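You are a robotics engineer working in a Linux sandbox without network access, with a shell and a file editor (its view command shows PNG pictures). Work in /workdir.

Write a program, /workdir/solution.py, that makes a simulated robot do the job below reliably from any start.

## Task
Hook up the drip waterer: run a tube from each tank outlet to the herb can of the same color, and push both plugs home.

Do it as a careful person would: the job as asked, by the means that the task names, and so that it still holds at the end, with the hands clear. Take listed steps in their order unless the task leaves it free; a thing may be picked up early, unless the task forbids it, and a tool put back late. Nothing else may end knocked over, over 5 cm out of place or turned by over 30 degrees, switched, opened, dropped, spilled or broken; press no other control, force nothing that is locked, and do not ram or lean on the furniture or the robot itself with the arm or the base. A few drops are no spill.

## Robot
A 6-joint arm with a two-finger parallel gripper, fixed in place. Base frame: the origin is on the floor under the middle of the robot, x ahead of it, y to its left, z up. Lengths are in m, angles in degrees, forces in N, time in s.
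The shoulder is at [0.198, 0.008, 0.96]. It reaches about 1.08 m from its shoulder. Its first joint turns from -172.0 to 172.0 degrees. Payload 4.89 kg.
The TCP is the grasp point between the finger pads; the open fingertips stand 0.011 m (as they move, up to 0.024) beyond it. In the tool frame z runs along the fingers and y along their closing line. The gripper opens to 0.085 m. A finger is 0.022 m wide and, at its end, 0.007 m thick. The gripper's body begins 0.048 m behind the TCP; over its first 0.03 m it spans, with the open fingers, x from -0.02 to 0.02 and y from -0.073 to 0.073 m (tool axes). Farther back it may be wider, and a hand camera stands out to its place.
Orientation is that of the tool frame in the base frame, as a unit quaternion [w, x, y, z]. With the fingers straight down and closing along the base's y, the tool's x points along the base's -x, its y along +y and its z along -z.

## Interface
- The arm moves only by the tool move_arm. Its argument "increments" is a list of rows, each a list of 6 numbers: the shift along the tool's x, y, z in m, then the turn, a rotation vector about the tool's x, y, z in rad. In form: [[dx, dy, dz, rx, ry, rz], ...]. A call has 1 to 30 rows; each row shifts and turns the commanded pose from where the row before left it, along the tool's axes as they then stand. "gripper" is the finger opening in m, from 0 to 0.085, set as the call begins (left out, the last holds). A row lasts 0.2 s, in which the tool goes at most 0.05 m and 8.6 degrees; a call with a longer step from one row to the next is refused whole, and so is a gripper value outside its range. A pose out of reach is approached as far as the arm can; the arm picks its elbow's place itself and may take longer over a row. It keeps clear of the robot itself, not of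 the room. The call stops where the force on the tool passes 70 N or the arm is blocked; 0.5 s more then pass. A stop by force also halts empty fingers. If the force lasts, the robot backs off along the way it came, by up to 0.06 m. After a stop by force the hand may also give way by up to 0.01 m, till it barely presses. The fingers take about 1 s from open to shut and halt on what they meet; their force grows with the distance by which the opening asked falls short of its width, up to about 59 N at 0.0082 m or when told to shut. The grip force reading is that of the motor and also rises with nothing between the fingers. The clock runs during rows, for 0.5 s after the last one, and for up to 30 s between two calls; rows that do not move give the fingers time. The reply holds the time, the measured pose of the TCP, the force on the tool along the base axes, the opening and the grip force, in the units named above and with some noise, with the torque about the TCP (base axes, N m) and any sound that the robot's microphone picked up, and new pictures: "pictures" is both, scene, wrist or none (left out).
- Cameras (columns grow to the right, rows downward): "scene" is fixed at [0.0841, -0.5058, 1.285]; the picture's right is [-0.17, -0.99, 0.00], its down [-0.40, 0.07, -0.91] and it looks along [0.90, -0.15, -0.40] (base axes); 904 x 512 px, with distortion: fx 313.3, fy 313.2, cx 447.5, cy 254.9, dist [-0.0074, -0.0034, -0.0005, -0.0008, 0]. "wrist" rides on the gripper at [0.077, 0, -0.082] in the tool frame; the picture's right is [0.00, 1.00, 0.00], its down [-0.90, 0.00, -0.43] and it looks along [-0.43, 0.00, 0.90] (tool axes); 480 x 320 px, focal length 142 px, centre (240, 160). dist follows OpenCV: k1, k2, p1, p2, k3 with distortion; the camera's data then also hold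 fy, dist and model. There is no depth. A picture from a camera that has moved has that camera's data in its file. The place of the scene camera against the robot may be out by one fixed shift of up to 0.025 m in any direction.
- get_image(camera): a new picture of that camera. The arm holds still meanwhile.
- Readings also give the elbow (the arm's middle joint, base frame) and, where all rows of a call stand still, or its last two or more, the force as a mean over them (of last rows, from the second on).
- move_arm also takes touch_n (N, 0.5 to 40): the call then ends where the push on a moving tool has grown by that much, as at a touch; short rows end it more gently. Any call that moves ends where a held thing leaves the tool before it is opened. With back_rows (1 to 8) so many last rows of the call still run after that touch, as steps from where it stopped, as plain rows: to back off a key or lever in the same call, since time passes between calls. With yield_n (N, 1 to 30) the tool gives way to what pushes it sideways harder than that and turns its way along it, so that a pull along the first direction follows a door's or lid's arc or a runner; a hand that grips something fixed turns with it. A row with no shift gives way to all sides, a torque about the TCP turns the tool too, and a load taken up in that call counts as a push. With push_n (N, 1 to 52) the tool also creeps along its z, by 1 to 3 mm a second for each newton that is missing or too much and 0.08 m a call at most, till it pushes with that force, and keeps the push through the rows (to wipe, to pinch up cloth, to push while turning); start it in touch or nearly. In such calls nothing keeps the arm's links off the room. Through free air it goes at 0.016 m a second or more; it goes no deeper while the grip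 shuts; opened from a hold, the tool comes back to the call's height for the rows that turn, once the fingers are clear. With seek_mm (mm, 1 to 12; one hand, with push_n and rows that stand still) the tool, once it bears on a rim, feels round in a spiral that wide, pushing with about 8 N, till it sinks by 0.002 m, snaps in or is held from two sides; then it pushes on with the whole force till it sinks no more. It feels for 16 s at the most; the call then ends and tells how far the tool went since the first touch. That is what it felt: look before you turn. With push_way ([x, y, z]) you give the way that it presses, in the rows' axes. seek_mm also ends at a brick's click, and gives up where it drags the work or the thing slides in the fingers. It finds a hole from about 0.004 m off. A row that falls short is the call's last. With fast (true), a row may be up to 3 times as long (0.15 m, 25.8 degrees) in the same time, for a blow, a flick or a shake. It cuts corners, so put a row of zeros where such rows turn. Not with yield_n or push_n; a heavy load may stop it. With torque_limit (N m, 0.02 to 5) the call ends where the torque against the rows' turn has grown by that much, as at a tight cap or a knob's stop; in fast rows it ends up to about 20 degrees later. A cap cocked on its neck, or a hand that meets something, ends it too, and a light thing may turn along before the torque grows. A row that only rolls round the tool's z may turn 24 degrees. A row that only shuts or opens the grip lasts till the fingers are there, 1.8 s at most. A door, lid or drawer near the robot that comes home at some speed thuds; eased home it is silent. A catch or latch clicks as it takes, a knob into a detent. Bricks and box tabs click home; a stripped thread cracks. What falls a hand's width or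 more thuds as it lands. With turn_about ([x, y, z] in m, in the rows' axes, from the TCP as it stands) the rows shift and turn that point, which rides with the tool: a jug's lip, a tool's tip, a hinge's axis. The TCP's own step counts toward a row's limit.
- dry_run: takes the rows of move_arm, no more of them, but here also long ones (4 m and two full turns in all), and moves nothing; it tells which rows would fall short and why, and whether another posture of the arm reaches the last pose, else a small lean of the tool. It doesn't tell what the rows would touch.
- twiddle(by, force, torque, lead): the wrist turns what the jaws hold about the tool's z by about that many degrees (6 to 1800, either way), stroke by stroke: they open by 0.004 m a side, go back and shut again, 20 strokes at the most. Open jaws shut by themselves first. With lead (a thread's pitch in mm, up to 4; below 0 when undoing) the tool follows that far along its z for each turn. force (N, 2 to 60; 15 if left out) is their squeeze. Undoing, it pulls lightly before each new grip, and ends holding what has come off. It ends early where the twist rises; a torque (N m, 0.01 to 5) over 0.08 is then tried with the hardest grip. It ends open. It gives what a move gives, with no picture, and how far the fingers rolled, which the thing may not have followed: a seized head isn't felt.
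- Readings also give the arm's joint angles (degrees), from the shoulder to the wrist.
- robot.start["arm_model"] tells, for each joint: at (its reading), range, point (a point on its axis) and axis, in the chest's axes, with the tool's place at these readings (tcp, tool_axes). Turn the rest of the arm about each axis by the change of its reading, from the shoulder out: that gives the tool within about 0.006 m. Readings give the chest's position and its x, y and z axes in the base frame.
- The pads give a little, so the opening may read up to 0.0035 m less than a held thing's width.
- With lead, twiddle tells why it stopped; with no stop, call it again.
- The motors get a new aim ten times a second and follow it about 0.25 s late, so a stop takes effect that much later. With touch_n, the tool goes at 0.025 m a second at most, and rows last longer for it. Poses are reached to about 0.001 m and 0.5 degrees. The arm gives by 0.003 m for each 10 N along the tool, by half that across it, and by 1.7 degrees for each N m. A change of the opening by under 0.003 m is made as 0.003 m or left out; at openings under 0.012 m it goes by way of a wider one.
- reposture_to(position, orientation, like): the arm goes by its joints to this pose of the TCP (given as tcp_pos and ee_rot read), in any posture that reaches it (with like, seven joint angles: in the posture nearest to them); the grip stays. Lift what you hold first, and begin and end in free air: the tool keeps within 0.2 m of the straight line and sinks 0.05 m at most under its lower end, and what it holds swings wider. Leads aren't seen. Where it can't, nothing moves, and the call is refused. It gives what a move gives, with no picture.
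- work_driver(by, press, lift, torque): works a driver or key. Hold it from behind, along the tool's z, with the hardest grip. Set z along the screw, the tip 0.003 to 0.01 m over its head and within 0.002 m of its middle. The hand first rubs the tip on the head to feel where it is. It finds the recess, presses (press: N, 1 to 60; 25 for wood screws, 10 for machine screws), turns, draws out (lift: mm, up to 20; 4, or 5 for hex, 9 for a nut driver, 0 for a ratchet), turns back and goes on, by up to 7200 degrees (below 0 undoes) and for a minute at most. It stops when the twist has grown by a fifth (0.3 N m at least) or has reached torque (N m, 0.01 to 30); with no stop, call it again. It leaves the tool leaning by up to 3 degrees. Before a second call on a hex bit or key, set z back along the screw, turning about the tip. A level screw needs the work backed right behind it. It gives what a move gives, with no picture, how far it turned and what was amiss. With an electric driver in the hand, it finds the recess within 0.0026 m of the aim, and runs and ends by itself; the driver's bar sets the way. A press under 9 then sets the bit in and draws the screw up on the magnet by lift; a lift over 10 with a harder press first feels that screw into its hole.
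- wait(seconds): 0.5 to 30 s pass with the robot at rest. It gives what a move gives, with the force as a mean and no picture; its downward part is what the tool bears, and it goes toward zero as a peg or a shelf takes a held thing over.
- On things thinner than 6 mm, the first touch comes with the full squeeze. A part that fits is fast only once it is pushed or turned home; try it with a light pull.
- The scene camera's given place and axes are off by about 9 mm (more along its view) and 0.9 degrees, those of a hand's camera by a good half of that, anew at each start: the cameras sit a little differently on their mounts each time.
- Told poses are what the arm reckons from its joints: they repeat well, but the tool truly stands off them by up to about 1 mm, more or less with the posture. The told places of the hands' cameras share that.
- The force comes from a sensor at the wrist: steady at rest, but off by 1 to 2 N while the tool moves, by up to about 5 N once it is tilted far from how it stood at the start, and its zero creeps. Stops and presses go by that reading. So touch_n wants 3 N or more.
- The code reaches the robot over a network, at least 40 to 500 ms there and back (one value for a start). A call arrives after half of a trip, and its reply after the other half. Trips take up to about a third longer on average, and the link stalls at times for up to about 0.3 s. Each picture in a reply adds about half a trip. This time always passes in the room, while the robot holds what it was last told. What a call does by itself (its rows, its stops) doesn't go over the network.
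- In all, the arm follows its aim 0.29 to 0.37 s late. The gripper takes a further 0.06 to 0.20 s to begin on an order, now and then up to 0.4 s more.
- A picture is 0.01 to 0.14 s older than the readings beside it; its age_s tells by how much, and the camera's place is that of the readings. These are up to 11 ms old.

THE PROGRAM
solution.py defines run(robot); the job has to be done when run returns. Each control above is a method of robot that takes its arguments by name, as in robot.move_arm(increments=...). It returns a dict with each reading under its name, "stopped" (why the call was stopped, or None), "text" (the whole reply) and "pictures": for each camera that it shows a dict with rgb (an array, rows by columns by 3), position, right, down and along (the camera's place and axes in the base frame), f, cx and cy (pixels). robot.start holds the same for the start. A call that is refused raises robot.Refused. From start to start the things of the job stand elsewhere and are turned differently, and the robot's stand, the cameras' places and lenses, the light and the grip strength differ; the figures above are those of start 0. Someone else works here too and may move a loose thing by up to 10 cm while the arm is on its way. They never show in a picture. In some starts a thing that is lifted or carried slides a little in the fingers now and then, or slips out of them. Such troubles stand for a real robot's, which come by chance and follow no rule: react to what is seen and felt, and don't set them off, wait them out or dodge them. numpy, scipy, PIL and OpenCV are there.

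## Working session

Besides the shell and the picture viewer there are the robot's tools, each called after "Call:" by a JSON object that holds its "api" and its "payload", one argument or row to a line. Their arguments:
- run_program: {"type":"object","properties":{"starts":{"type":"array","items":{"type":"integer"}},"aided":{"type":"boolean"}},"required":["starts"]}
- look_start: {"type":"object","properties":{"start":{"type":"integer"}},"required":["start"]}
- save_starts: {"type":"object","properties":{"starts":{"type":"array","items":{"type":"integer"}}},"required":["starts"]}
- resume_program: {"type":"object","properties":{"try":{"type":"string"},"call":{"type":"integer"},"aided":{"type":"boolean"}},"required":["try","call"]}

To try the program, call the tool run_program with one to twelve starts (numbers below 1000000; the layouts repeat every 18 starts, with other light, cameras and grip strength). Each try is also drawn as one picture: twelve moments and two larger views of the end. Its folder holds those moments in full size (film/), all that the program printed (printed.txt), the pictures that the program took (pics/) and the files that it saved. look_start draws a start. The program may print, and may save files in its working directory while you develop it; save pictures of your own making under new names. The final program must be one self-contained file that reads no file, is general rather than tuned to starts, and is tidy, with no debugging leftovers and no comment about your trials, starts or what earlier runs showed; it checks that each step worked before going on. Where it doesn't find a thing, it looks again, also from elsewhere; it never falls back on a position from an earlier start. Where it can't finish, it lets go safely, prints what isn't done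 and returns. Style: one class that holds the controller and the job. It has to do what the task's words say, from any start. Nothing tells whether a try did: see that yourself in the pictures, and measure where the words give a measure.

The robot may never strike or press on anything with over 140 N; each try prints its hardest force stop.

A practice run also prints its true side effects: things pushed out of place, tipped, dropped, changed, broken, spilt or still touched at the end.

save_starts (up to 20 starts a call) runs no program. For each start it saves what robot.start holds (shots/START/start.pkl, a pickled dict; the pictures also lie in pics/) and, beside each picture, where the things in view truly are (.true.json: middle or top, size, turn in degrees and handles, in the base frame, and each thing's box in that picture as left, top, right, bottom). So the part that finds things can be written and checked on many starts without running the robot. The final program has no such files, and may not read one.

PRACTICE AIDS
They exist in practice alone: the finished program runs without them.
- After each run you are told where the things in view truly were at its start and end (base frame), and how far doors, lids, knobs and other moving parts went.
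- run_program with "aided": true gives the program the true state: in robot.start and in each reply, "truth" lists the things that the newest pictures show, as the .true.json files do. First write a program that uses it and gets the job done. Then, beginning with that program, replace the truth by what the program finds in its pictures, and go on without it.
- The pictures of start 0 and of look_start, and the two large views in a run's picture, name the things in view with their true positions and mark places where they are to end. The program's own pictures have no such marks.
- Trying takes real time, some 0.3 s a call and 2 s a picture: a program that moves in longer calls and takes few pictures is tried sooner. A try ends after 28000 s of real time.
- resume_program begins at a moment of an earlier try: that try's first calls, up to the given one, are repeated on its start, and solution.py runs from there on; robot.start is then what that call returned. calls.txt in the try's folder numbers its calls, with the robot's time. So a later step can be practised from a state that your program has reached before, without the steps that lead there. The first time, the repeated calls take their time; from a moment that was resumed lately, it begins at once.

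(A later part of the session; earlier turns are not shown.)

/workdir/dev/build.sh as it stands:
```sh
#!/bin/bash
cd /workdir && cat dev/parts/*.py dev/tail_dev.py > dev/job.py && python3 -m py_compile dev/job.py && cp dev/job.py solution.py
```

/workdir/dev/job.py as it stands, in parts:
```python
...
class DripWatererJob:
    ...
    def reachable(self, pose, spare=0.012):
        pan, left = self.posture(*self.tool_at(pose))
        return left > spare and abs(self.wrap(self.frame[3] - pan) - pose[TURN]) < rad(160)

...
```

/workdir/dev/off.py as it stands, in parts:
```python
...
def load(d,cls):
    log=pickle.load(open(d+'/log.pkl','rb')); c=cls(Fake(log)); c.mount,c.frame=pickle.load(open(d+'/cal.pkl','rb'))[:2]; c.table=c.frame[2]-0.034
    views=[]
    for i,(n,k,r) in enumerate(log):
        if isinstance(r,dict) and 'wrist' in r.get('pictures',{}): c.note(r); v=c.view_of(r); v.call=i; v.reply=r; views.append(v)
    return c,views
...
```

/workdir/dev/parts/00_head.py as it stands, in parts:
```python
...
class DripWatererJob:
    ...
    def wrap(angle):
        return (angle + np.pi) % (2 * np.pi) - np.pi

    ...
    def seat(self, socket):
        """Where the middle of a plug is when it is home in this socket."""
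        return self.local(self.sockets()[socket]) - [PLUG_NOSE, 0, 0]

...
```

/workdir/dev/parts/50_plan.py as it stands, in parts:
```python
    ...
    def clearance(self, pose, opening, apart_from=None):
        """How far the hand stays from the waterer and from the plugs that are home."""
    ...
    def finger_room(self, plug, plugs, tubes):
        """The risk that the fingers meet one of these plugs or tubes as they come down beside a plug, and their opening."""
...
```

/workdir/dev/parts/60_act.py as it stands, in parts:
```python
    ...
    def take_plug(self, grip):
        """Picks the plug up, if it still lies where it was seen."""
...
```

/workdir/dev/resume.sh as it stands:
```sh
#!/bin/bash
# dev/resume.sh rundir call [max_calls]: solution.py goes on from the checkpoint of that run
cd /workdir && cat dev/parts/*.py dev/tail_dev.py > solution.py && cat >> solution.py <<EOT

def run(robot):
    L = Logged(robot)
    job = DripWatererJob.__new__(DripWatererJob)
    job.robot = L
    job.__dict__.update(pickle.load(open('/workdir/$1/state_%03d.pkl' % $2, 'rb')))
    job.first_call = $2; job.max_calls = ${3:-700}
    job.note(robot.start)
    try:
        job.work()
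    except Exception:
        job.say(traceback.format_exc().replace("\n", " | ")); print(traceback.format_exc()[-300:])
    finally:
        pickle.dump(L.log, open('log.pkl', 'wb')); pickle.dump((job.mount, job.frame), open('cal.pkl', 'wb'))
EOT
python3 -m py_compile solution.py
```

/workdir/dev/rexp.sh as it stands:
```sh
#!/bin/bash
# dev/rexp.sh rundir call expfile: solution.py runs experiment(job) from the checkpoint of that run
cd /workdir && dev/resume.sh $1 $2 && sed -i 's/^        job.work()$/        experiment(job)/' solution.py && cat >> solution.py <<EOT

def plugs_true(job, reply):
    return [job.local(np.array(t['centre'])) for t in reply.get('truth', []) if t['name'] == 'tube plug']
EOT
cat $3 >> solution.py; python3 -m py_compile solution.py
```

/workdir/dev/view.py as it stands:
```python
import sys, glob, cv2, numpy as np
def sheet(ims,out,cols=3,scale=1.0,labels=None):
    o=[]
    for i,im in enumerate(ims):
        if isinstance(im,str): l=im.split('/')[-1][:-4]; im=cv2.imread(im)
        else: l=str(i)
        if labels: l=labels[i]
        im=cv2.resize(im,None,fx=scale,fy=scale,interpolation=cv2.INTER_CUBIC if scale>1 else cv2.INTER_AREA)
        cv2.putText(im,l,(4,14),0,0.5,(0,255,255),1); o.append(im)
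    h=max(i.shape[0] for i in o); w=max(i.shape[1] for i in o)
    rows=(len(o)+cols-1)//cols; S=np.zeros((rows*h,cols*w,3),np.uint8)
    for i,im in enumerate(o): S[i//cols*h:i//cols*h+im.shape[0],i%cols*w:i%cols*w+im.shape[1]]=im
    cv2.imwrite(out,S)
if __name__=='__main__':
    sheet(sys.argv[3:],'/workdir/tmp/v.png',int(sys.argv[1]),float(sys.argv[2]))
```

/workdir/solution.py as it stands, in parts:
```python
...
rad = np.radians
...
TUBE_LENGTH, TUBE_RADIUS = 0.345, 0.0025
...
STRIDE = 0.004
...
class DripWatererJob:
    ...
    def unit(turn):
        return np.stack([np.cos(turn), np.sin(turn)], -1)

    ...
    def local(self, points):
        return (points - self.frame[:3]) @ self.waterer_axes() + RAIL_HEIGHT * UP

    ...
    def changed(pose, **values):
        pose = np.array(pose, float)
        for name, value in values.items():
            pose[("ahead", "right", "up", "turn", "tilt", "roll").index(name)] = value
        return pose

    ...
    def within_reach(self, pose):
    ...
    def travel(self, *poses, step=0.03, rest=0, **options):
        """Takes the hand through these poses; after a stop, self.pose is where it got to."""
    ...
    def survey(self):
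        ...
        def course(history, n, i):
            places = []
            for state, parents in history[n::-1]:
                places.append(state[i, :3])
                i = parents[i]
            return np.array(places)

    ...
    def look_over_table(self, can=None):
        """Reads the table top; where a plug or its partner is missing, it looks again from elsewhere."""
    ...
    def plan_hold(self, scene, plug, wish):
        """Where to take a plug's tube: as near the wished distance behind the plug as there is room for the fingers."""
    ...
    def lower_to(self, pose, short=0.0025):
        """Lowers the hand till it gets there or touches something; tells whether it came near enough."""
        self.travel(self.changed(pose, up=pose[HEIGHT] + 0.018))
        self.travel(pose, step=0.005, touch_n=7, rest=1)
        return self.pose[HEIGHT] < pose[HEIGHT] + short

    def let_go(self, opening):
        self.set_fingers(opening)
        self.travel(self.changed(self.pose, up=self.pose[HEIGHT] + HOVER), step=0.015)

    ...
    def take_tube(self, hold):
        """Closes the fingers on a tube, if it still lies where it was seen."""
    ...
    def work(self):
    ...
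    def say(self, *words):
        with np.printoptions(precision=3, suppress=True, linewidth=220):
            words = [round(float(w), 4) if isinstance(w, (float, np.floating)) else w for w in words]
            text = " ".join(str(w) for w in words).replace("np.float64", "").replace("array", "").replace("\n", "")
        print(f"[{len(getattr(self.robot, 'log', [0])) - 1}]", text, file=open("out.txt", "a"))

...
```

View /workdir/tmp/v.png

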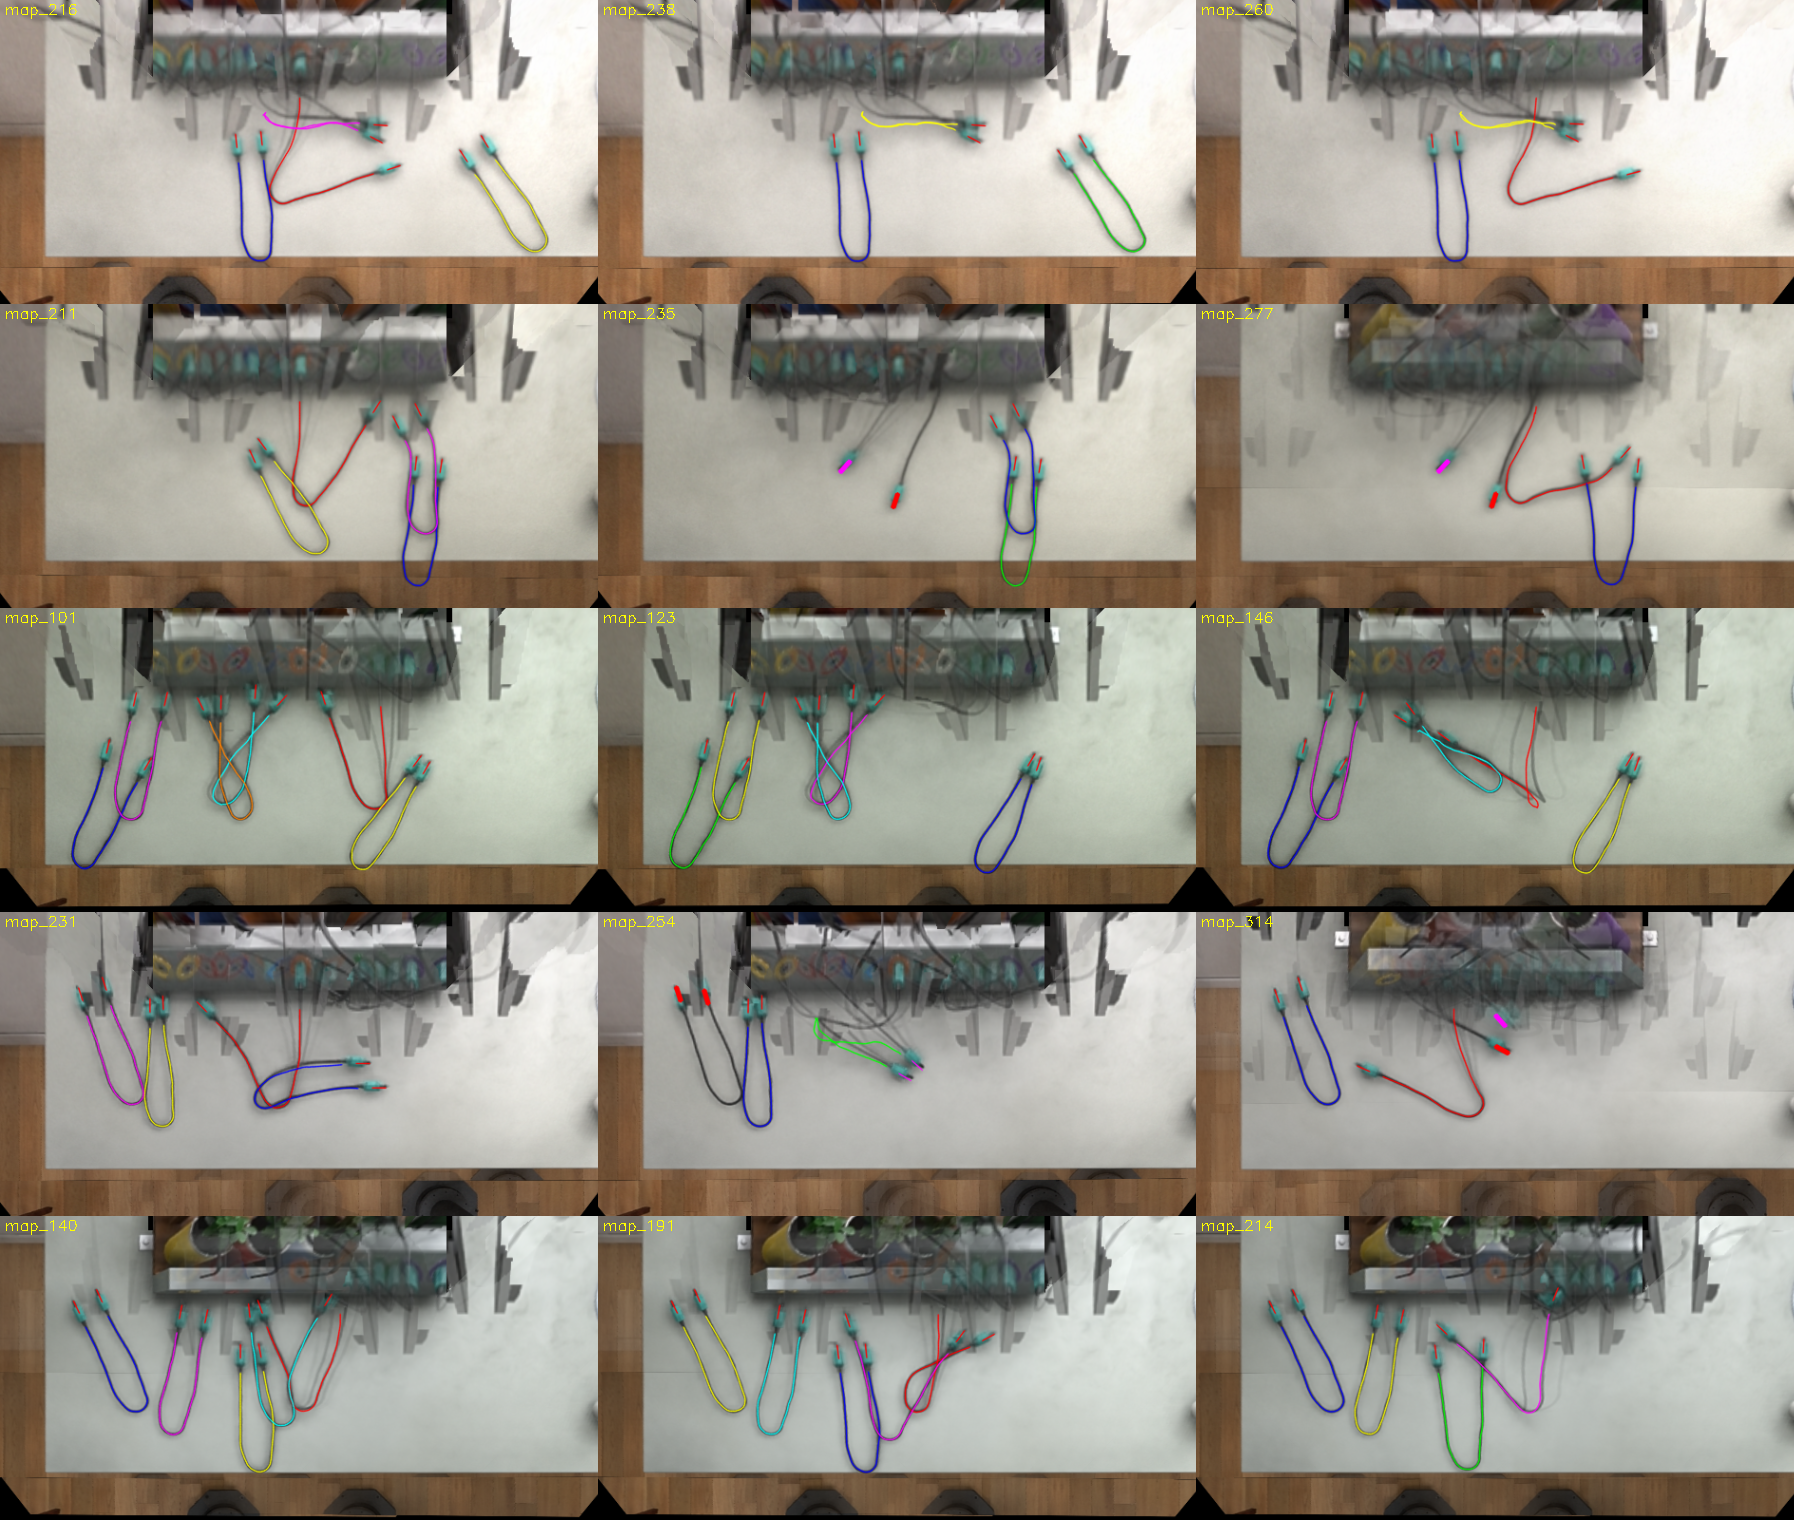

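```bash
cd /workdir
cat dev/exp.sh; cat > tmp/e3.py <<'E'
def plan_lift(j, scene, tube):
    best = Rec(risk=np.inf)
    for plug in tube.ends:
        short = Rec(course=plug.course[:int((TUBE_LENGTH / 2 - 0.022) / STRIDE) + 3], tube=tube)
        hold = j.plan_hold(scene, short, TUBE_LENGTH / 2 - 0.038)
        if hold.risk < best.risk:
            best = hold; best.plug = plug
    return best

def relay(j, scene, hold, right, pitch=45):
    if not j.take_tube(hold):
        return
    def go(*ps, rest=1, pictures="none"):
        ps = [j.within_reach(np.array(p, float)) for p in ps]
        r = j.travel(*ps, step=0.02, rest=rest, pictures=pictures)
        if pictures != "none":
            j.say("   at", ps[-1][:3], [(q - ps[-1][:3]).round(3).tolist() for q in plugs_true(j, r) if q[2] > 0.02])
    p0 = j.pose.copy(); w = j.unit(p0[3]); x = p0[:2]; t = p0[3]
    fwd = min(0.09, max(-0.14 - x[0], 0))
    go([*(x + 0.2 * fwd * w), 0.07, t, rad(-pitch * .6), 0], [*(x + 0.6 * fwd * w), 0.14, t, rad(-pitch), 0],
       [*(x + fwd * w), 0.19, t, rad(-pitch), 0], [*(x + fwd * w), 0.26, t, rad(-pitch), 0], rest=4, pictures="scene")
    a1 = -0.06 - hold.behind
    a0 = a1 + 0.115
    go([a0, right, 0.26, 0, rad(-pitch), 0], rest=6, pictures="scene")
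    go([a0, right, 0.18, 0, rad(-pitch), 0], [a0 - 0.03, right, 0.13, 0, rad(-pitch * .9), 0], [a0 - 0.07, right, 0.08, 0, rad(-pitch * .6), 0],
       [a0 - 0.10, right, 0.035, 0, rad(-pitch * .27), 0], [a1, right, 0.025, 0, 0, 0])
    j.lower_to(j.changed(j.pose, up=0.011)); j.let_go(hold.opening)

def experiment(j):
    j.survey()
    tried = []
    for _ in range(3):
        scene = j.look_over_table()
        options = []
        for tube in scene.tubes:
            if len(tube.ends) < 2: continue
            a, b = tube.ends
            touch = np.linalg.norm(a.at - b.at) < 0.028
            hold = plan_lift(j, scene, tube)
            if np.isfinite(hold.risk):
                options.append((hold.risk + 10 * (not tube.lies_under) * (1 - 0.5 * touch) + 20 * any(abs(a.at[1] + b.at[1] - 2 * r) < 0.07 for r in tried), hold))
        cost, hold = min(options, key=lambda o: o[0])
        plug = hold.plug
        side = np.sign((plug.at - plug.partner.at) @ j.unit(hold.pose[3] + np.pi / 2))
        mid = (plug.at[1] + plug.partner.at[1]) / 2
        tried.append(mid)
        j.say("RELAY", plug.at, "side", side, "under", len(plug.tube.lies_under), "behind", hold.behind, "risk", hold.risk)
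        relay(j, scene, hold, mid + 0.02 * side)
    j.look_over_table()
E
cat > dev/exp.sh <<'E'
#!/bin/bash
# dev/exp.sh expfile: solution.py runs experiment(job) from the start
cd /workdir && dev/build.sh && sed -i 's/^        job.work()$/        experiment(job)/' solution.py && cat >> solution.py <<EOT

def plugs_true(job, reply):
    return [job.local(np.array(t['centre'])) for t in reply.get('truth', []) if t['name'] == 'tube plug']
EOT
cat $1 >> solution.py; python3 -m py_compile solution.py
E
dev/exp.sh tmp/e3.py
```

```text
#!/bin/bash
# dev/exp.sh rundir expfile : solution.py = job + experiment(job) with the calibration of that run
cd /workdir && cat dev/parts/*.py dev/tail_dev.py > solution.py && cat >> solution.py <<EOT

def run(robot):
    first = pickle.load(open('/workdir/$1/log.pkl', 'rb'))[0][2]
    robot.start.setdefault('arm_model', first['arm_model'])
    L = Logged(robot)
    job = DripWatererJob(L)
    job.arm = job.measure_arm(first)
    job.mount, job.frame = pickle.load(open('/workdir/$1/cal.pkl', 'rb'))[:2]
    job.table = job.frame[2] - RAIL_HEIGHT
    job.outlet_of = {0:9,1:7,2:11,3:8,4:13,5:10,6:12}
    job.pose = np.r_[job.local(job.pos), 0, rad(4), 0]
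    job.pose[:3] += job.local(job.pos) - job.local(job.tool_at(job.pose)[0])
    try:
        experiment(job)
    except Exception:
        print(traceback.format_exc()[-600:])
    finally:
        pickle.dump(L.log, open('log.pkl', 'wb')); pickle.dump((job.mount, job.frame), open('cal.pkl', 'wb'))

def plugs_true(job, reply):
    return [np.r_[job.local(np.array(t['centre'])), t.get('turn', 0), t.get('tilt', 90)] for t in reply.get('truth', []) if t['name'] == 'tube plug']
EOT
cat $2 >> solution.py; python3 -m py_compile solution.py
```

Call:
{"api": "run_program", "payload": {
  "starts": [0,4,7,12,14,17],
  "aided": true
}}

```text
start 0: the program ran to its end; ended at 205 s after 74 calls; force stops 0; side effects: none; picture: runs/019_start0/film.png
truly, at the start (base frame, m): drip tube middle [0.51, 0.044, 0.743]; tube plug middle [0.615, 0.024, 0.747], turned -111.0 degrees; tube plug middle [0.601, -0.014, 0.747], turned -111.0 degrees; drip tube middle [0.534, -0.17, 0.743]; tube plug middle [0.626, -0.115, 0.747], turned -70.0 degrees; tube plug middle [0.64, -0.153, 0.747], turned -70.0 degrees; drip tube middle [0.466, -0.236, 0.743]; tube plug middle [0.569, -0.206, 0.747], turned -84.0 degrees; tube plug middle [0.573, -0.246, 0.747], turned -84.0 degrees; drip tube middle [0.555, -0.298, 0.745]; tube plug middle [0.642, -0.234, 0.747], turned -62.0 degrees; tube plug middle [0.658, -0.27, 0.747], turned -64.0 degrees; drip tube middle [0.549, -0.368, 0.744]; tube plug middle [0.652, -0.375, 0.747], turned -107.0 degrees; tube plug middle [0.65, -0.414, 0.747], turned -105.0 degrees; drip tube middle [0.449, -0.514, 0.743]
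truly, at the end (base frame, m): drip tube middle [0.51, 0.044, 0.743]; tube plug middle [0.615, 0.024, 0.747], turned -111.0 degrees; tube plug middle [0.601, -0.014, 0.747], turned -111.0 degrees; drip tube middle [0.534, -0.17, 0.743]; tube plug middle [0.626, -0.115, 0.747], turned -70.0 degrees; tube plug middle [0.64, -0.153, 0.747], turned -70.0 degrees; drip tube middle [0.466, -0.236, 0.743]; tube plug middle [0.569, -0.206, 0.748], turned -84.0 degrees; tube plug middle [0.573, -0.246, 0.748], turned -84.0 degrees; drip tube middle [0.512, -0.293, 0.748]; tube plug middle [0.614, -0.325, 0.748], turned 81.0 degrees; tube plug middle [0.614, -0.308, 0.748], turned 70.0 degrees; drip tube middle [0.501, -0.403, 0.746]; tube plug middle [0.518, -0.284, 0.748], turned 172.0 degrees; tube plug middle [0.614, -0.434, 0.748], turned 79.0 degrees; drip tube middle [0.449, -0.514, 0.743]

start 4: the program ran to its end; ended at 210 s after 73 calls; force stops 0; side effects: none; picture: runs/019_start4/film.png
truly, at the start (base frame, m): drip tube middle [0.673, 0.21, 0.743]; tube plug middle [0.779, 0.196, 0.747], turned -108.0 degrees; tube plug middle [0.767, 0.158, 0.747], turned -108.0 degrees; drip tube middle [0.586, -0.007, 0.743]; tube plug middle [0.676, 0.051, 0.747], turned -68.0 degrees; tube plug middle [0.691, 0.014, 0.747], turned -68.0 degrees; drip tube middle [0.55, -0.111, 0.743]; tube plug middle [0.634, -0.044, 0.747], turned -63.0 degrees; tube plug middle [0.653, -0.08, 0.747], turned -63.0 degrees; drip tube middle [0.532, -0.196, 0.744]; tube plug middle [0.619, -0.134, 0.747], turned -64.0 degrees; tube plug middle [0.63, -0.157, 0.748], turned -58.0 degrees; drip tube middle [0.567, -0.221, 0.744]; tube plug middle [0.674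, -0.218, 0.747], turned -99.0 degrees; tube plug middle [0.669, -0.254, 0.747], turned -98.0 degrees; drip tube middle [0.564, -0.349, 0.745]
truly, at the end (base frame, m): drip tube middle [0.673, 0.21, 0.743]; tube plug middle [0.779, 0.196, 0.747], turned -108.0 degrees; tube plug middle [0.767, 0.158, 0.747], turned -108.0 degrees; drip tube middle [0.586, -0.007, 0.743]; tube plug middle [0.676, 0.051, 0.747], turned -68.0 degrees; tube plug middle [0.691, 0.014, 0.747], turned -68.0 degrees; drip tube middle [0.549, -0.108, 0.743]; tube plug middle [0.636, -0.044, 0.748], turned -63.0 degrees; tube plug middle [0.65, -0.078, 0.748], turned -64.0 degrees; drip tube middle [0.554, -0.153, 0.748]; tube plug middle [0.663, -0.159, 0.748], turned -106.0 degrees; tube plug middle [0.652, -0.176, 0.749], turned -90.0 degrees; drip tube middle [0.574, -0.177, 0.745]; tube plug middle [0.676, -0.199, 0.749], turned 84.0 degrees; tube plug middle [0.668, -0.222, 0.748], turned 58.0 degrees; drip tube middle [0.551, -0.331, 0.743]

start 7: the program ran to its end; ended at 193 s after 74 calls; force stops 0; side effects: none; picture: runs/019_start7/film.png
truly, at the start (base frame, m): drip tube middle [0.528, -0.038, 0.743]; tube plug middle [0.627, -0.079, 0.747], turned -124.0 degrees; tube plug middle [0.605, -0.113, 0.747], turned -124.0 degrees; drip tube middle [0.539, -0.203, 0.743]; tube plug middle [0.643, -0.175, 0.747], turned -85.0 degrees; tube plug middle [0.646, -0.215, 0.747], turned -85.0 degrees; drip tube middle [0.484, -0.294, 0.743]; tube plug middle [0.573, -0.234, 0.747], turned -67.0 degrees; tube plug middle [0.589, -0.271, 0.747], turned -67.0 degrees; drip tube middle [0.474, -0.38, 0.744]; tube plug middle [0.568, -0.333, 0.747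], turned -74.0 degrees; tube plug middle [0.58, -0.362, 0.748], turned -71.0 degrees; drip tube middle [0.519, -0.415, 0.744]; tube plug middle [0.628, -0.435, 0.747], turned -108.0 degrees; tube plug middle [0.605, -0.474, 0.747], turned -111.0 degrees; drip tube middle [0.542, -0.56, 0.743]
truly, at the end (base frame, m): drip tube middle [0.528, -0.038, 0.743]; tube plug middle [0.627, -0.079, 0.747], turned -124.0 degrees; tube plug middle [0.605, -0.113, 0.747], turned -124.0 degrees; drip tube middle [0.539, -0.203, 0.743]; tube plug middle [0.643, -0.175, 0.747], turned -85.0 degrees; tube plug middle [0.646, -0.215, 0.747], turned -85.0 degrees; drip tube middle [0.484, -0.293, 0.743]; tube plug middle [0.573, -0.234, 0.748], turned -67.0 degrees; tube plug middle [0.589, -0.271, 0.748], turned -67.0 degrees; drip tube middle [0.553, -0.382, 0.746]; tube plug middle [0.627, -0.307, 0.748], turned 139.0 degrees; tube plug middle [0.654, -0.362, 0.748], turned 100.0 degrees; drip tube middle [0.51, -0.46, 0.743]; tube plug middle [0.606, -0.408, 0.748], turned -78.0 degrees; tube plug middle [0.622, -0.488, 0.748], turned -92.0 degrees; drip tube middle [0.513, -0.532, 0.743]

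start 12: the program ran to its end; ended at 199 s after 78 calls; force stops 0; side effects: none; picture: runs/019_start12/film.png
truly, at the start (base frame, m): drip tube middle [0.284, 0.442, 0.744]; tube plug middle [0.37, 0.511, 0.747], turned -61.0 degrees; tube plug middle [0.393, 0.451, 0.748], turned -75.0 degrees; drip tube middle [0.381, 0.458, 0.743]; tube plug middle [0.452, 0.534, 0.747], turned -58.0 degrees; tube plug middle [0.486, 0.499, 0.747], turned -59.0 degrees; drip tube middle [0.484, 0.353, 0.746]; tube plug middle [0.526, 0.451, 0.747], turned 160.0 degrees; tube plug middle [0.545, 0.433, 0.749], turned 135.0 degrees; drip tube middle [0.51, 0.353, 0.749]; tube plug middle [0.595, 0.406, 0.748], turned 131.0 degrees; tube plug middle [0.614, 0.375, 0.747], turned 95.0 degrees; drip tube middle [0.61, 0.187, 0.743]; tube plug middle [0.657, 0.282, 0.747], turned -37.0 degrees; tube plug middle [0.689, 0.261, 0.747], turned -38.0 degrees; drip tube middle [0.594, 0.122, 0.745]
truly, at the end (base frame, m): drip tube middle [0.289, 0.449, 0.743]; tube plug middle [0.372, 0.513, 0.748], turned -64.0 degrees; tube plug middle [0.382, 0.499, 0.747], turned -51.0 degrees; drip tube middle [0.384, 0.407, 0.744]; tube plug middle [0.484, 0.429, 0.747], turned -84.0 degrees; tube plug middle [0.46, 0.479, 0.748], turned -37.0 degrees; drip tube middle [0.435, 0.346, 0.747]; tube plug middle [0.489, 0.448, 0.755], turned -38.0 degrees; tube plug middle [0.527, 0.394, 0.748], turned -41.0 degrees; drip tube middle [0.509, 0.393, 0.746]; tube plug middle [0.612, 0.39, 0.749], turned 97.0 degrees; tube plug middle [0.607, 0.369, 0.748], turned 63.0 degrees; drip tube middle [0.581, 0.221, 0.747]; tube plug middle [0.659, 0.279, 0.748], turned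 141.0 degrees; tube plug middle [0.649, 0.313, 0.748], turned 148.0 degrees; drip tube middle [0.594, 0.125, 0.743]

start 14: the program ran to its end; ended at 262 s after 107 calls; force stops 0; side effects: dr tube2 a on the floor; dr tube2 b on the floor; picture: runs/019_start14/film.png
truly, at the start (base frame, m): drip tube middle [0.732, -0.471, 0.743]; tube plug middle [0.787, -0.56, 0.747], turned -162.0 degrees; tube plug middle [0.751, -0.579, 0.747], turned -161.0 degrees; drip tube middle [0.667, -0.44, 0.744]; tube plug middle [0.682, -0.543, 0.747], turned 179.0 degrees; tube plug middle [0.661, -0.547, 0.747], turned -175.0 degrees; drip tube middle [0.531, -0.37, 0.745]; tube plug middle [0.577, -0.467, 0.747], turned -170.0 degrees; tube plug middle [0.526, -0.48, 0.747], turned -170.0 degrees; drip tube middle [0.5, -0.363, 0.745]; tube plug middle [0.464, -0.464, 0.748], turned 148.0 degrees; tube plug middle [0.431, -0.444, 0.747], turned 150.0 degrees; drip tube middle [0.351, -0.357, 0.743]; tube plug middle [0.386, -0.459, 0.747], turned -172.0 degrees; tube plug middle [0.346, -0.465, 0.747], turned -172.0 degrees; drip tube middle [0.154, -0.516, 0.743]
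truly, at the end (base frame, m): drip tube middle [0.756, -0.401, 0.744]; tube plug middle [0.711, -0.491, 0.748], turned 142.0 degrees; tube plug middle [0.726, -0.504, 0.747], turned 170.0 degrees; drip tube middle [0.66, -0.439, 0.743]; tube plug middle [0.694, -0.54, 0.748], turned -173.0 degrees; tube plug middle [0.662, -0.546, 0.748], turned -169.0 degrees; drip tube middle [0.61, -0.16, 0.005]; drip tube middle [0.432, -0.401, 0.745]; tube plug middle [0.444, -0.507, 0.748], turned 9.0 degrees; tube plug middle [0.331, -0.444, 0.749], turned -67.0 degrees; drip tube middle [0.371, -0.407, 0.751]; tube plug middle [0.414, -0.508, 0.748], turned -167.0 degrees; tube plug middle [0.356, -0.515, 0.748], turned -175.0 degrees; drip tube middle [0.154, -0.516, 0.743]; tube plug middle [0.2, -0.613, 0.747], turned -165.0 degrees; tube plug middle [0.161, -0.623, 0.747], turned -165.0 degrees

start 17: the program ran to its end; ended at 228 s after 81 calls; force stops 0; side effects: none; picture: runs/019_start17/film.png
truly, at the start (base frame, m): drip tube middle [0.561, -0.236, 0.743]; tube plug middle [0.667, -0.251, 0.747], turned -109.0 degrees; tube plug middle [0.654, -0.289, 0.747], turned -109.0 degrees; drip tube middle [0.472, -0.281, 0.743]; tube plug middle [0.548, -0.357, 0.747], turned -146.0 degrees; tube plug middle [0.515, -0.38, 0.747], turned -146.0 degrees; drip tube middle [0.358, -0.31, 0.744]; tube plug middle [0.436, -0.381, 0.747], turned -142.0 degrees; tube plug middle [0.414, -0.401, 0.747], turned -140.0 degrees; drip tube middle [0.382, -0.377, 0.744]; tube plug middle [0.471, -0.438, 0.747], turned -134.0 degrees; tube plug middle [0.456, -0.448, 0.747], turned -123.0 degrees; drip tube middle [0.342, -0.426, 0.745]; tube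 plug middle [0.395, -0.521, 0.747], turned -159.0 degrees; tube plug middle [0.36, -0.528, 0.747], turned -158.0 degrees; drip tube middle [0.167, -0.714, 0.743]
truly, at the end (base frame, m): drip tube middle [0.561, -0.236, 0.743]; tube plug middle [0.667, -0.251, 0.747], turned -109.0 degrees; tube plug middle [0.654, -0.289, 0.747], turned -109.0 degrees; drip tube middle [0.472, -0.281, 0.743]; tube plug middle [0.548, -0.357, 0.747], turned -146.0 degrees; tube plug middle [0.515, -0.38, 0.747], turned -146.0 degrees; drip tube middle [0.356, -0.31, 0.743]; tube plug middle [0.435, -0.382, 0.748], turned -144.0 degrees; tube plug middle [0.397, -0.412, 0.748], turned -148.0 degrees; drip tube middle [0.338, -0.378, 0.744]; tube plug middle [0.352, -0.477, 0.747], turned -180.0 degrees; tube plug middle [0.413, -0.456, 0.748], turned -136.0 degrees; drip tube middle [0.273, -0.456, 0.745]; tube plug middle [0.365, -0.509, 0.749], turned 66.0 degrees; tube plug middle [0.34, -0.531, 0.748], turned 34.0 degrees; drip tube middle [0.167, -0.714, 0.743]
```

```bash
cd /workdir && for s in 0 4 7 12 14 17; do echo "== $s"; grep -E "RELAY|FAILED|STOPPED|Error" runs/019_start$s/out.txt | cut -c1-110; done; python3 dev/view.py 4 0.72 runs/019_start{0,4,7,12,17}/map_*.png; ls runs/019_start14/map*
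```

```text
== 0
[20] RELAY [-0.028  0.109] side 1.0 under 1 behind 0.158 risk 0.6247
[38] RELAY [-0.018 -0.013] side 1.0 under 4 behind 0.146 risk 1.1334
[56] RELAY [-0.066  0.119] side -1.0 under 1 behind 0.154 risk 0.5408
== 4
[21] RELAY [-0.14   0.182] side -1.0 under 2 behind 0.134 risk 1.2051
[40] RELAY [-0.112 -0.02 ] side -1.0 under 1 behind 0.166 risk 1.3373
[59] RELAY [-0.078  0.147] side -1.0 under 0 behind 0.158 risk 0.4072
[62] STOPPED [-0.227  0.158  0.011 -0.574  0.     0.   ] [-0.2  0.2  1.4] stopped in row 5: the force on the t
[65] FAILED to take the tube
== 7
[20] RELAY [-0.1    0.007] side 1.0 under 1 behind 0.154 risk 0.0861
[38] RELAY [-0.033  0.109] side 1.0 under 3 behind 0.158 risk 0.2327
[56] RELAY [-0.036  0.17 ] side -1.0 under 2 behind 0.13 risk 1.2446
== 12
[21] RELAY [-0.034 -0.215] side 1.0 under 1 behind 0.158 risk 0.2124
[40] RELAY [-0.066  0.06 ] side -1.0 under 2 behind 0.154 risk 0.2406
[59] RELAY [-0.038 -0.151] side -1.0 under 3 behind 0.166 risk 0.4958
== 14
[20] RELAY [-0.116 -0.02 ] side -1.0 under 3 behind 0.126 risk 1.3053
[49] RELAY [-0.117  0.099] side 1.0 under 2 behind 0.158 risk 0.1396
[78] RELAY [-0.021 -0.341] side -1.0 under 1 behind 0.158 risk 0.2408
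== 17
[21] RELAY [-0.051  0.065] side 1.0 under 1 behind 0.154 risk 0.7203
[41] RELAY [-0.041 -0.002] side 1.0 under 2 behind 0.158 risk 0.4388
[61] RELAY [-0.103  0.222] side 1.0 under 0 behind 0.158 risk 0.1574
runs/019_start14/map_020.png
runs/019_start14/map_039.png
runs/019_start14/map_049.png
runs/019_start14/map_068.png
runs/019_start14/map_078.png
runs/019_start14/map_097.png
runs/019_start14/map_107.png
```

View /workdir/tmp/v.png

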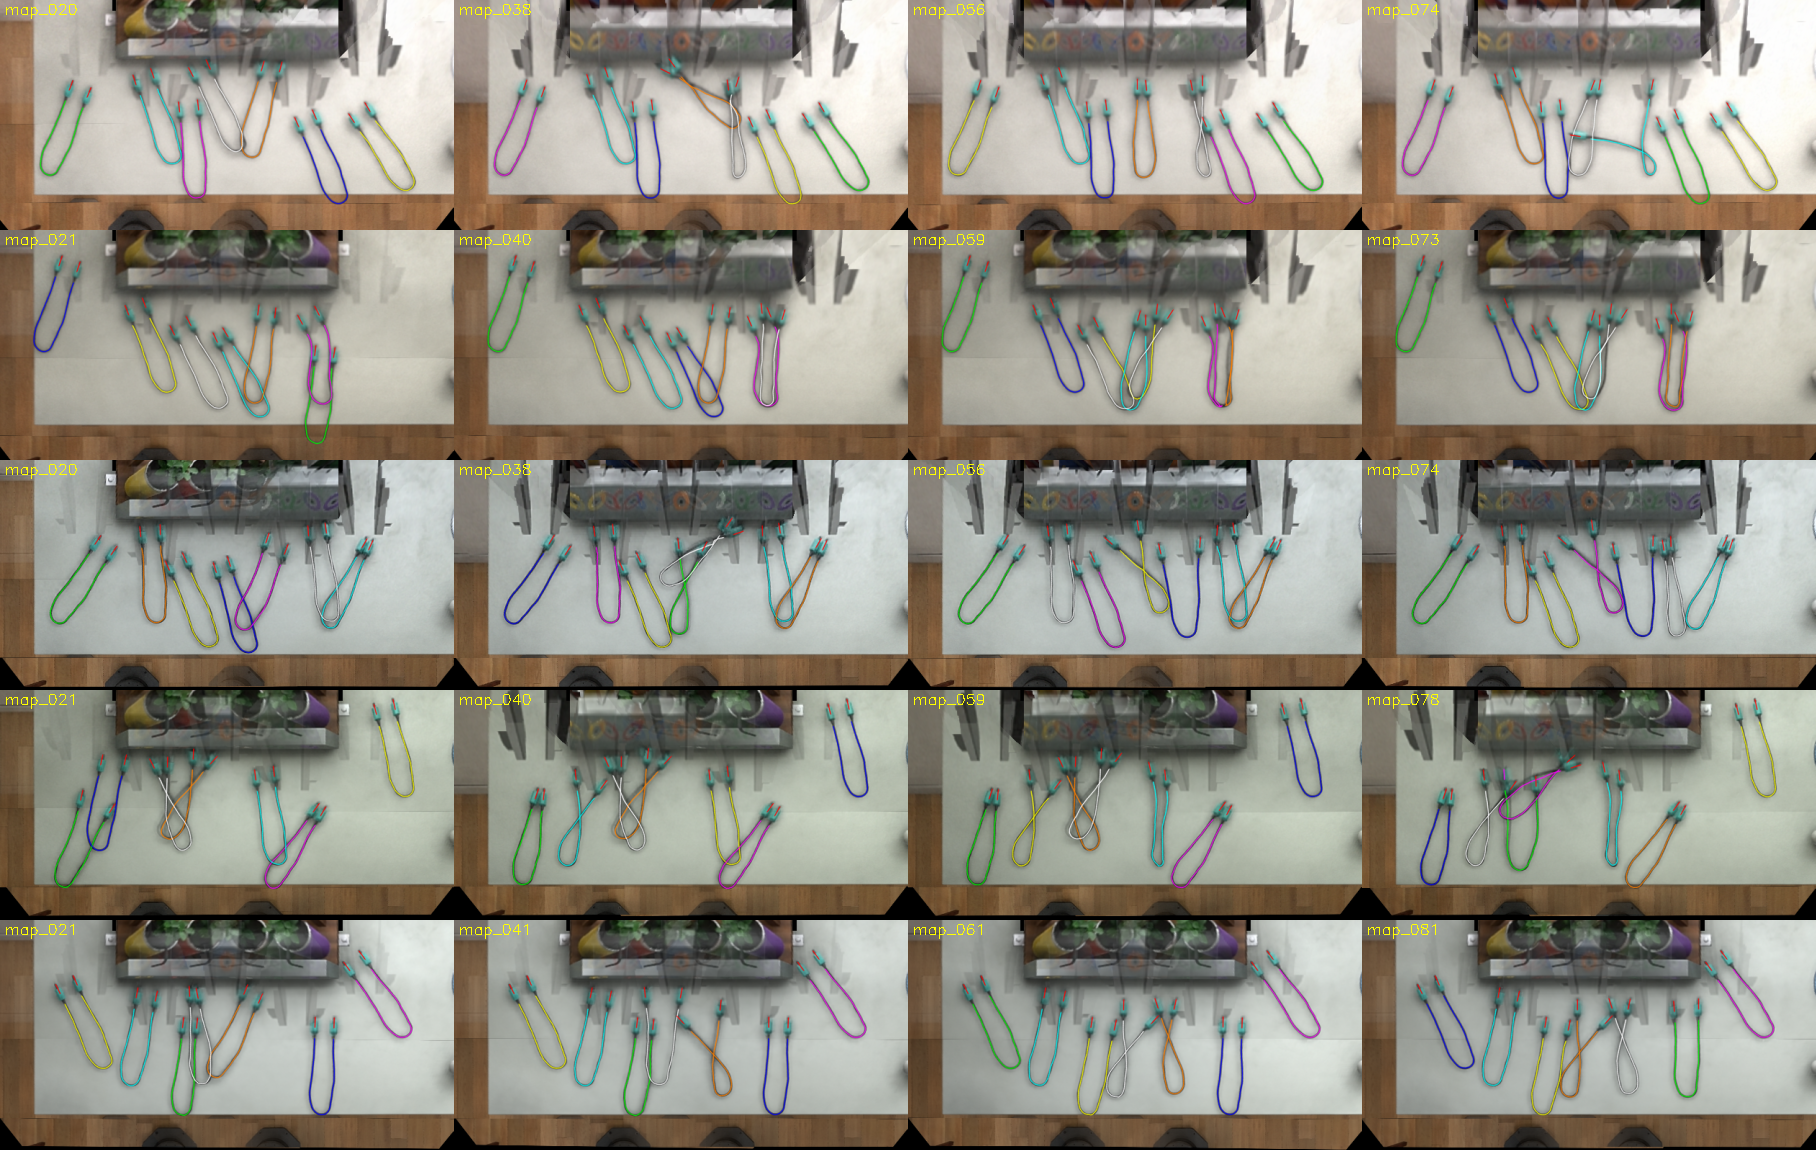

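```bash
cd /workdir
cat dev/off.py dev/looks.py | head -70; ls runs/016_start{0,4,14}/state_* | sed 's/.*start//; s/state_//; s/.pkl//' | tr '\n' ' '; cat > tmp/tt.py <<'E'
import pickle, sys, numpy as np
sys.path.insert(0,'dev')
from job import *
for run, call in (('016_start0',216),('016_start4',235),('016_start14',254),('016_start14',418),('016_start17',214)):
    log = pickle.load(open(f'runs/{run}/log.pkl','rb'))
    j = DripWatererJob.__new__(DripWatererJob); j.mount, j.frame = pickle.load(open(f'runs/{run}/cal.pkl','rb'))
    seen = {}
    for n in range(call-12, call+1):
        for t in log[n][2].get('truth', []):
            if t['name']=='tube plug':
                p = j.local(np.array(t['centre']))
                if abs(p[0]+.0113)>.005 and abs(p[0]-.0887)>.005: seen[tuple(np.round(p,2))] = (p.round(4), {k:v for k,v in t.items() if k not in ('name','centre','box','size')})
    print(run, call)
    for p,t in seen.values():
        if p[2]>0.009: print('  ', p, t)
E
python3 tmp/tt.py
```

```text
import sys, pickle, glob, numpy as np, cv2
sys.path.insert(0,'/workdir/dev')
from view import sheet
class Fake:
    def __init__(s,log): s.start=log[0][2]; s.Refused=Exception
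def load(d,cls):
    log=pickle.load(open(d+'/log.pkl','rb')); c=cls(Fake(log)); c.mount,c.frame=pickle.load(open(d+'/cal.pkl','rb'))[:2]; c.table=c.frame[2]-0.034
    views=[]
    for i,(n,k,r) in enumerate(log):
        if isinstance(r,dict) and 'wrist' in r.get('pictures',{}): c.note(r); v=c.view_of(r); v.call=i; v.reply=r; views.append(v)
    return c,views
def survey_dir(s): return f'/workdir/runs/{8 if s<9 else 9:03d}_start{s}'
# collects the table looks of runs into tmp/looks/*.pkl
import sys,glob,re,pickle,os; sys.path.insert(0,'/workdir/dev')
import numpy as np
os.makedirs('/workdir/tmp/looks',exist_ok=True)
for d in sys.argv[1:]:
    log=pickle.load(open(d+'/log.pkl','rb')); cal=pickle.load(open(d+'/cal.pkl','rb'))
    L=open(d+'/out.txt').read().split('\n'); filled=set(); last=None; cur=None; seen=0
    for i,l in enumerate(L):
        m=re.match(r'\[(\d+)\]  before (\d+)',l)
        if m: cur=int(m[2])
        if 'push' in l and 'snap' in l: filled.add(cur)
        m=re.match(r'\[(\d+)\] look',l)
        if not m: continue
        n=int(m[1]); f=re.search(r'FINISH (\d)',L[i+1]); key=(len(filled),)
        seen=seen+1 if key==last else 0; last=key
        if seen>2: continue
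        pickle.dump(dict(start=log[0][2],cal=cal,replies=[log[k][2] for k in range(n-3,n+1)],socket=int(f[1]) if f else None,filled=set(filled)),open(f'/workdir/tmp/looks/{os.path.basename(d)}_{n:03d}.pkl','wb'))
0/012 0/034 0/056 0/078 0/100 0/122 0/138 0/164 0/186 0/209 0/231 0/253 0/275 0/291 0/307 0/328 0/351 0/367 0/401 14/012 14/035 14/058 14/075 14/099 14/123 14/144 14/170 14/202 14/224 14/247 14/273 14/297 14/328 14/372 14/404 14/411 14/418 14/425 14/432 14/439 14/456 14/473 14/480 14/487 14/494 14/501 14/508 14/515 14/522 14/529 14/546 14/553 14/570 14/587 14/594 14/611 14/618 14/625 14/632 14/639 14/646 4/012 4/036 4/058 4/082 4/104 4/135 4/151 4/173 4/204 4/228 4/260 4/293 4/324 4/345 4/371 4/394 4/426 016_start0 216
016_start4 235
   [-0.1255 -0.0788  0.0103] {'yaw': 57.0, 'tilt': 75, 'foot_top_z': [0.734, 0.766]}
016_start14 254
   [ 0.0834 -0.1269  0.159 ] {'yaw': -179.0, 'tilt': 87, 'foot_top_z': [0.89, 0.909]}
   [-0.1132  0.0256  0.011 ] {'yaw': 57.0, 'tilt': 64, 'foot_top_z': [0.734, 0.768]}
016_start14 418
   [-0.0674 -0.0185  0.013 ] {'yaw': -10.0, 'tilt': 58, 'foot_top_z': [0.733, 0.773]}
016_start17 214
   [-0.0192  0.0924  0.0108] {'yaw': -113.0, 'tilt': 63, 'foot_top_z': [0.733, 0.77]}
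   [-0.0192  0.0952  0.0108] {'yaw': -112.0, 'tilt': 63, 'foot_top_z': [0.733, 0.77]}
```

```bash
cd /workdir && cat > tmp/e4.py <<'E'
def loose_true(j, r):
    return [q for q in plugs_true(j, r) if abs(q[0] + .0113) > .005 and abs(q[0] - .0887) > .006 and q[2] > 0.0095]

def plan_pull(j, scene, plugs):
    best = Rec(risk=np.inf)
    for plug in plugs:
        risk, opening = j.finger_room(plug, [o for o in scene.loose if o is not plug], [t for t in scene.tubes if t is not plug.tube])
        for flip in (0, 1):
            for tilt in rad(np.array([0, 12, 24])):
                pose = np.r_[plug.at, min(plug.up, 0.010), j.wrap(plug.turn + flip * np.pi), tilt, 0]
                if j.reachable(pose) and (room := j.clearance(pose, opening)) > 0.004:
                    cost = risk + flip + tilt + max(0.012 - room, 0) * 100 + max(plug.at[0] + 0.12, 0) * 10
                    if cost < best.risk:
                        best = Rec(plug=plug, pose=pose, opening=opening, risk=cost, flip=flip)
    return best

def pull_free(j, grip, right, side):
    assert j.take_plug(grip)
    def go(*ps, rest=1, pictures="scene", **k):
        ps = [j.within_reach(np.array(p, float)) for p in ps]
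        r = j.travel(*ps, step=0.02, rest=rest, pictures=pictures, **k)
        j.say("   at", ps[-1][:3], j.force, [(q - ps[-1][:3]).round(3).tolist() for q in loose_true(j, r)])
    p = j.pose.copy()
    t0 = grip.flip * np.sign(p[3]) * np.pi / 2
    go([-0.20, p[1], 0.12, p[3], 0, 0], touch_n=4)
    go([-0.25, p[1], 0.25, (p[3] + t0) / 2, 0, 0], touch_n=4)
    go([-0.27, p[1], 0.36, t0, 0, 0], touch_n=4)
    go([-0.27, p[1], 0.48, t0, 0, 0], touch_n=4, rest=5)
    go([-0.13, right + side * 0.22, 0.42, t0, 0, 0], rest=8)
    go([-0.13, right + side * 0.22, 0.33, t0, 0, 0])
    go([-0.125, right + side * 0.14, 0.24, t0, 0, 0])
    go([-0.12, right + side * 0.06, 0.14, t0, 0, 0])
    go([-0.11, right, 0.03, t0, 0, 0])
    j.lower_to(j.changed(j.pose, up=0.0085)); j.let_go(0.026)

def experiment(j):
    scene = j.look_over_table()
    plugs = [p for p in scene.loose if abs(p.turn) > rad(50)]
    j.say("plugs", [(p.at, p.up, round(np.degrees(p.turn))) for p in plugs])
    grip = plan_pull(j, scene, plugs)
    j.say("PULL", grip.pose, grip.risk, grip.flip)
    done = [s for s in j.filled if s < 7]
    side = -1 if 0 in done else 1
    right = j.seat(max(done) + 1 if side < 0 else min(done) - 1)[1]
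    pull_free(j, grip, right, side)
    for _ in range(2):
        scene = j.look_over_table()
        plug = min(scene.loose, key=lambda p: np.linalg.norm(p.at - [-0.11, right]))
        grip = plan_pull(j, scene, [plug])
        j.say("PULL", grip.pose, grip.risk, grip.flip)
        pull_free(j, grip, right, side)
    scene = j.look_over_table()
E
dev/rexp.sh runs/016_start4 228 tmp/e4.py
```

```text
(no output)
```

Call:
{"api": "resume_program", "payload": {
  "try": "016_start4",
  "call": 228,
  "aided": true
}}

```text
start 4: the program ran to its end; ended at 811 s after 43 calls; force stops 0; side effects: none; picture: runs/020_start4/film.png
truly, at the start (base frame, m): drip tube middle [0.673, 0.21, 0.743]; tube plug middle [0.779, 0.196, 0.747], turned -108.0 degrees; tube plug middle [0.767, 0.158, 0.747], turned -108.0 degrees; drip tube middle [0.586, -0.007, 0.743]; tube plug middle [0.676, 0.051, 0.747], turned -68.0 degrees; tube plug middle [0.691, 0.014, 0.747], turned -68.0 degrees; drip tube middle [0.55, -0.111, 0.743]; tube plug middle [0.634, -0.044, 0.747], turned -63.0 degrees; tube plug middle [0.653, -0.08, 0.747], turned -63.0 degrees; drip tube middle [0.532, -0.196, 0.744]; tube plug middle [0.619, -0.134, 0.747], turned -64.0 degrees; tube plug middle [0.63, -0.157, 0.748], turned -58.0 degrees; drip tube middle [0.567, -0.221, 0.744]; tube plug middle [0.674, -0.218, 0.747], turned -99.0 degrees; tube plug middle [0.669, -0.254, 0.747], turned -98.0 degrees; drip tube middle [0.564, -0.349, 0.745]
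truly, at the end (base frame, m): drip tube middle [0.7, -0.042, 0.843]; tube plug middle [0.82, -0.091, 0.898], turned -91.0 degrees; tube plug middle [0.72, 0.037, 0.774], turned -89.0 degrees; drip tube middle [0.703, 0.038, 0.838]; tube plug middle [0.82, 0.037, 0.898], turned -90.0 degrees; tube plug middle [0.72, -0.027, 0.774], turned -90.0 degrees; drip tube middle [0.705, -0.191, 0.829]; tube plug middle [0.72, -0.091, 0.774], turned -90.0 degrees; tube plug middle [0.82, -0.219, 0.898], turned -90.0 degrees; drip tube middle [0.641, -0.262, 0.757]; tube plug middle [0.712, -0.255, 0.748], turned -51.0 degrees; tube plug middle [0.714, -0.338, 0.748], turned 39.0 degrees; drip tube middle [0.689, -0.078, 0.844]; tube plug middle [0.72, -0.155, 0.774], turned -91.0 degrees; tube plug middle [0.82, -0.027, 0.898], turned -89.0 degrees; drip tube middle [0.564, -0.349, 0.745]
y", line 1246, in run
    experiment(job)
    ~~~~~~~~~~^^^^^
  File "solution.py", line 1304, in experiment
    pull_free(j, grip, right, side)
    ~~~~~~~~~^^^^^^^^^^^^^^^^^^^^^^
  File "solution.py", line 1271, in pull_free
    assert j.take_plug(grip)
           ~~~~~~~~~~~^^^^^^
AssertionError
```

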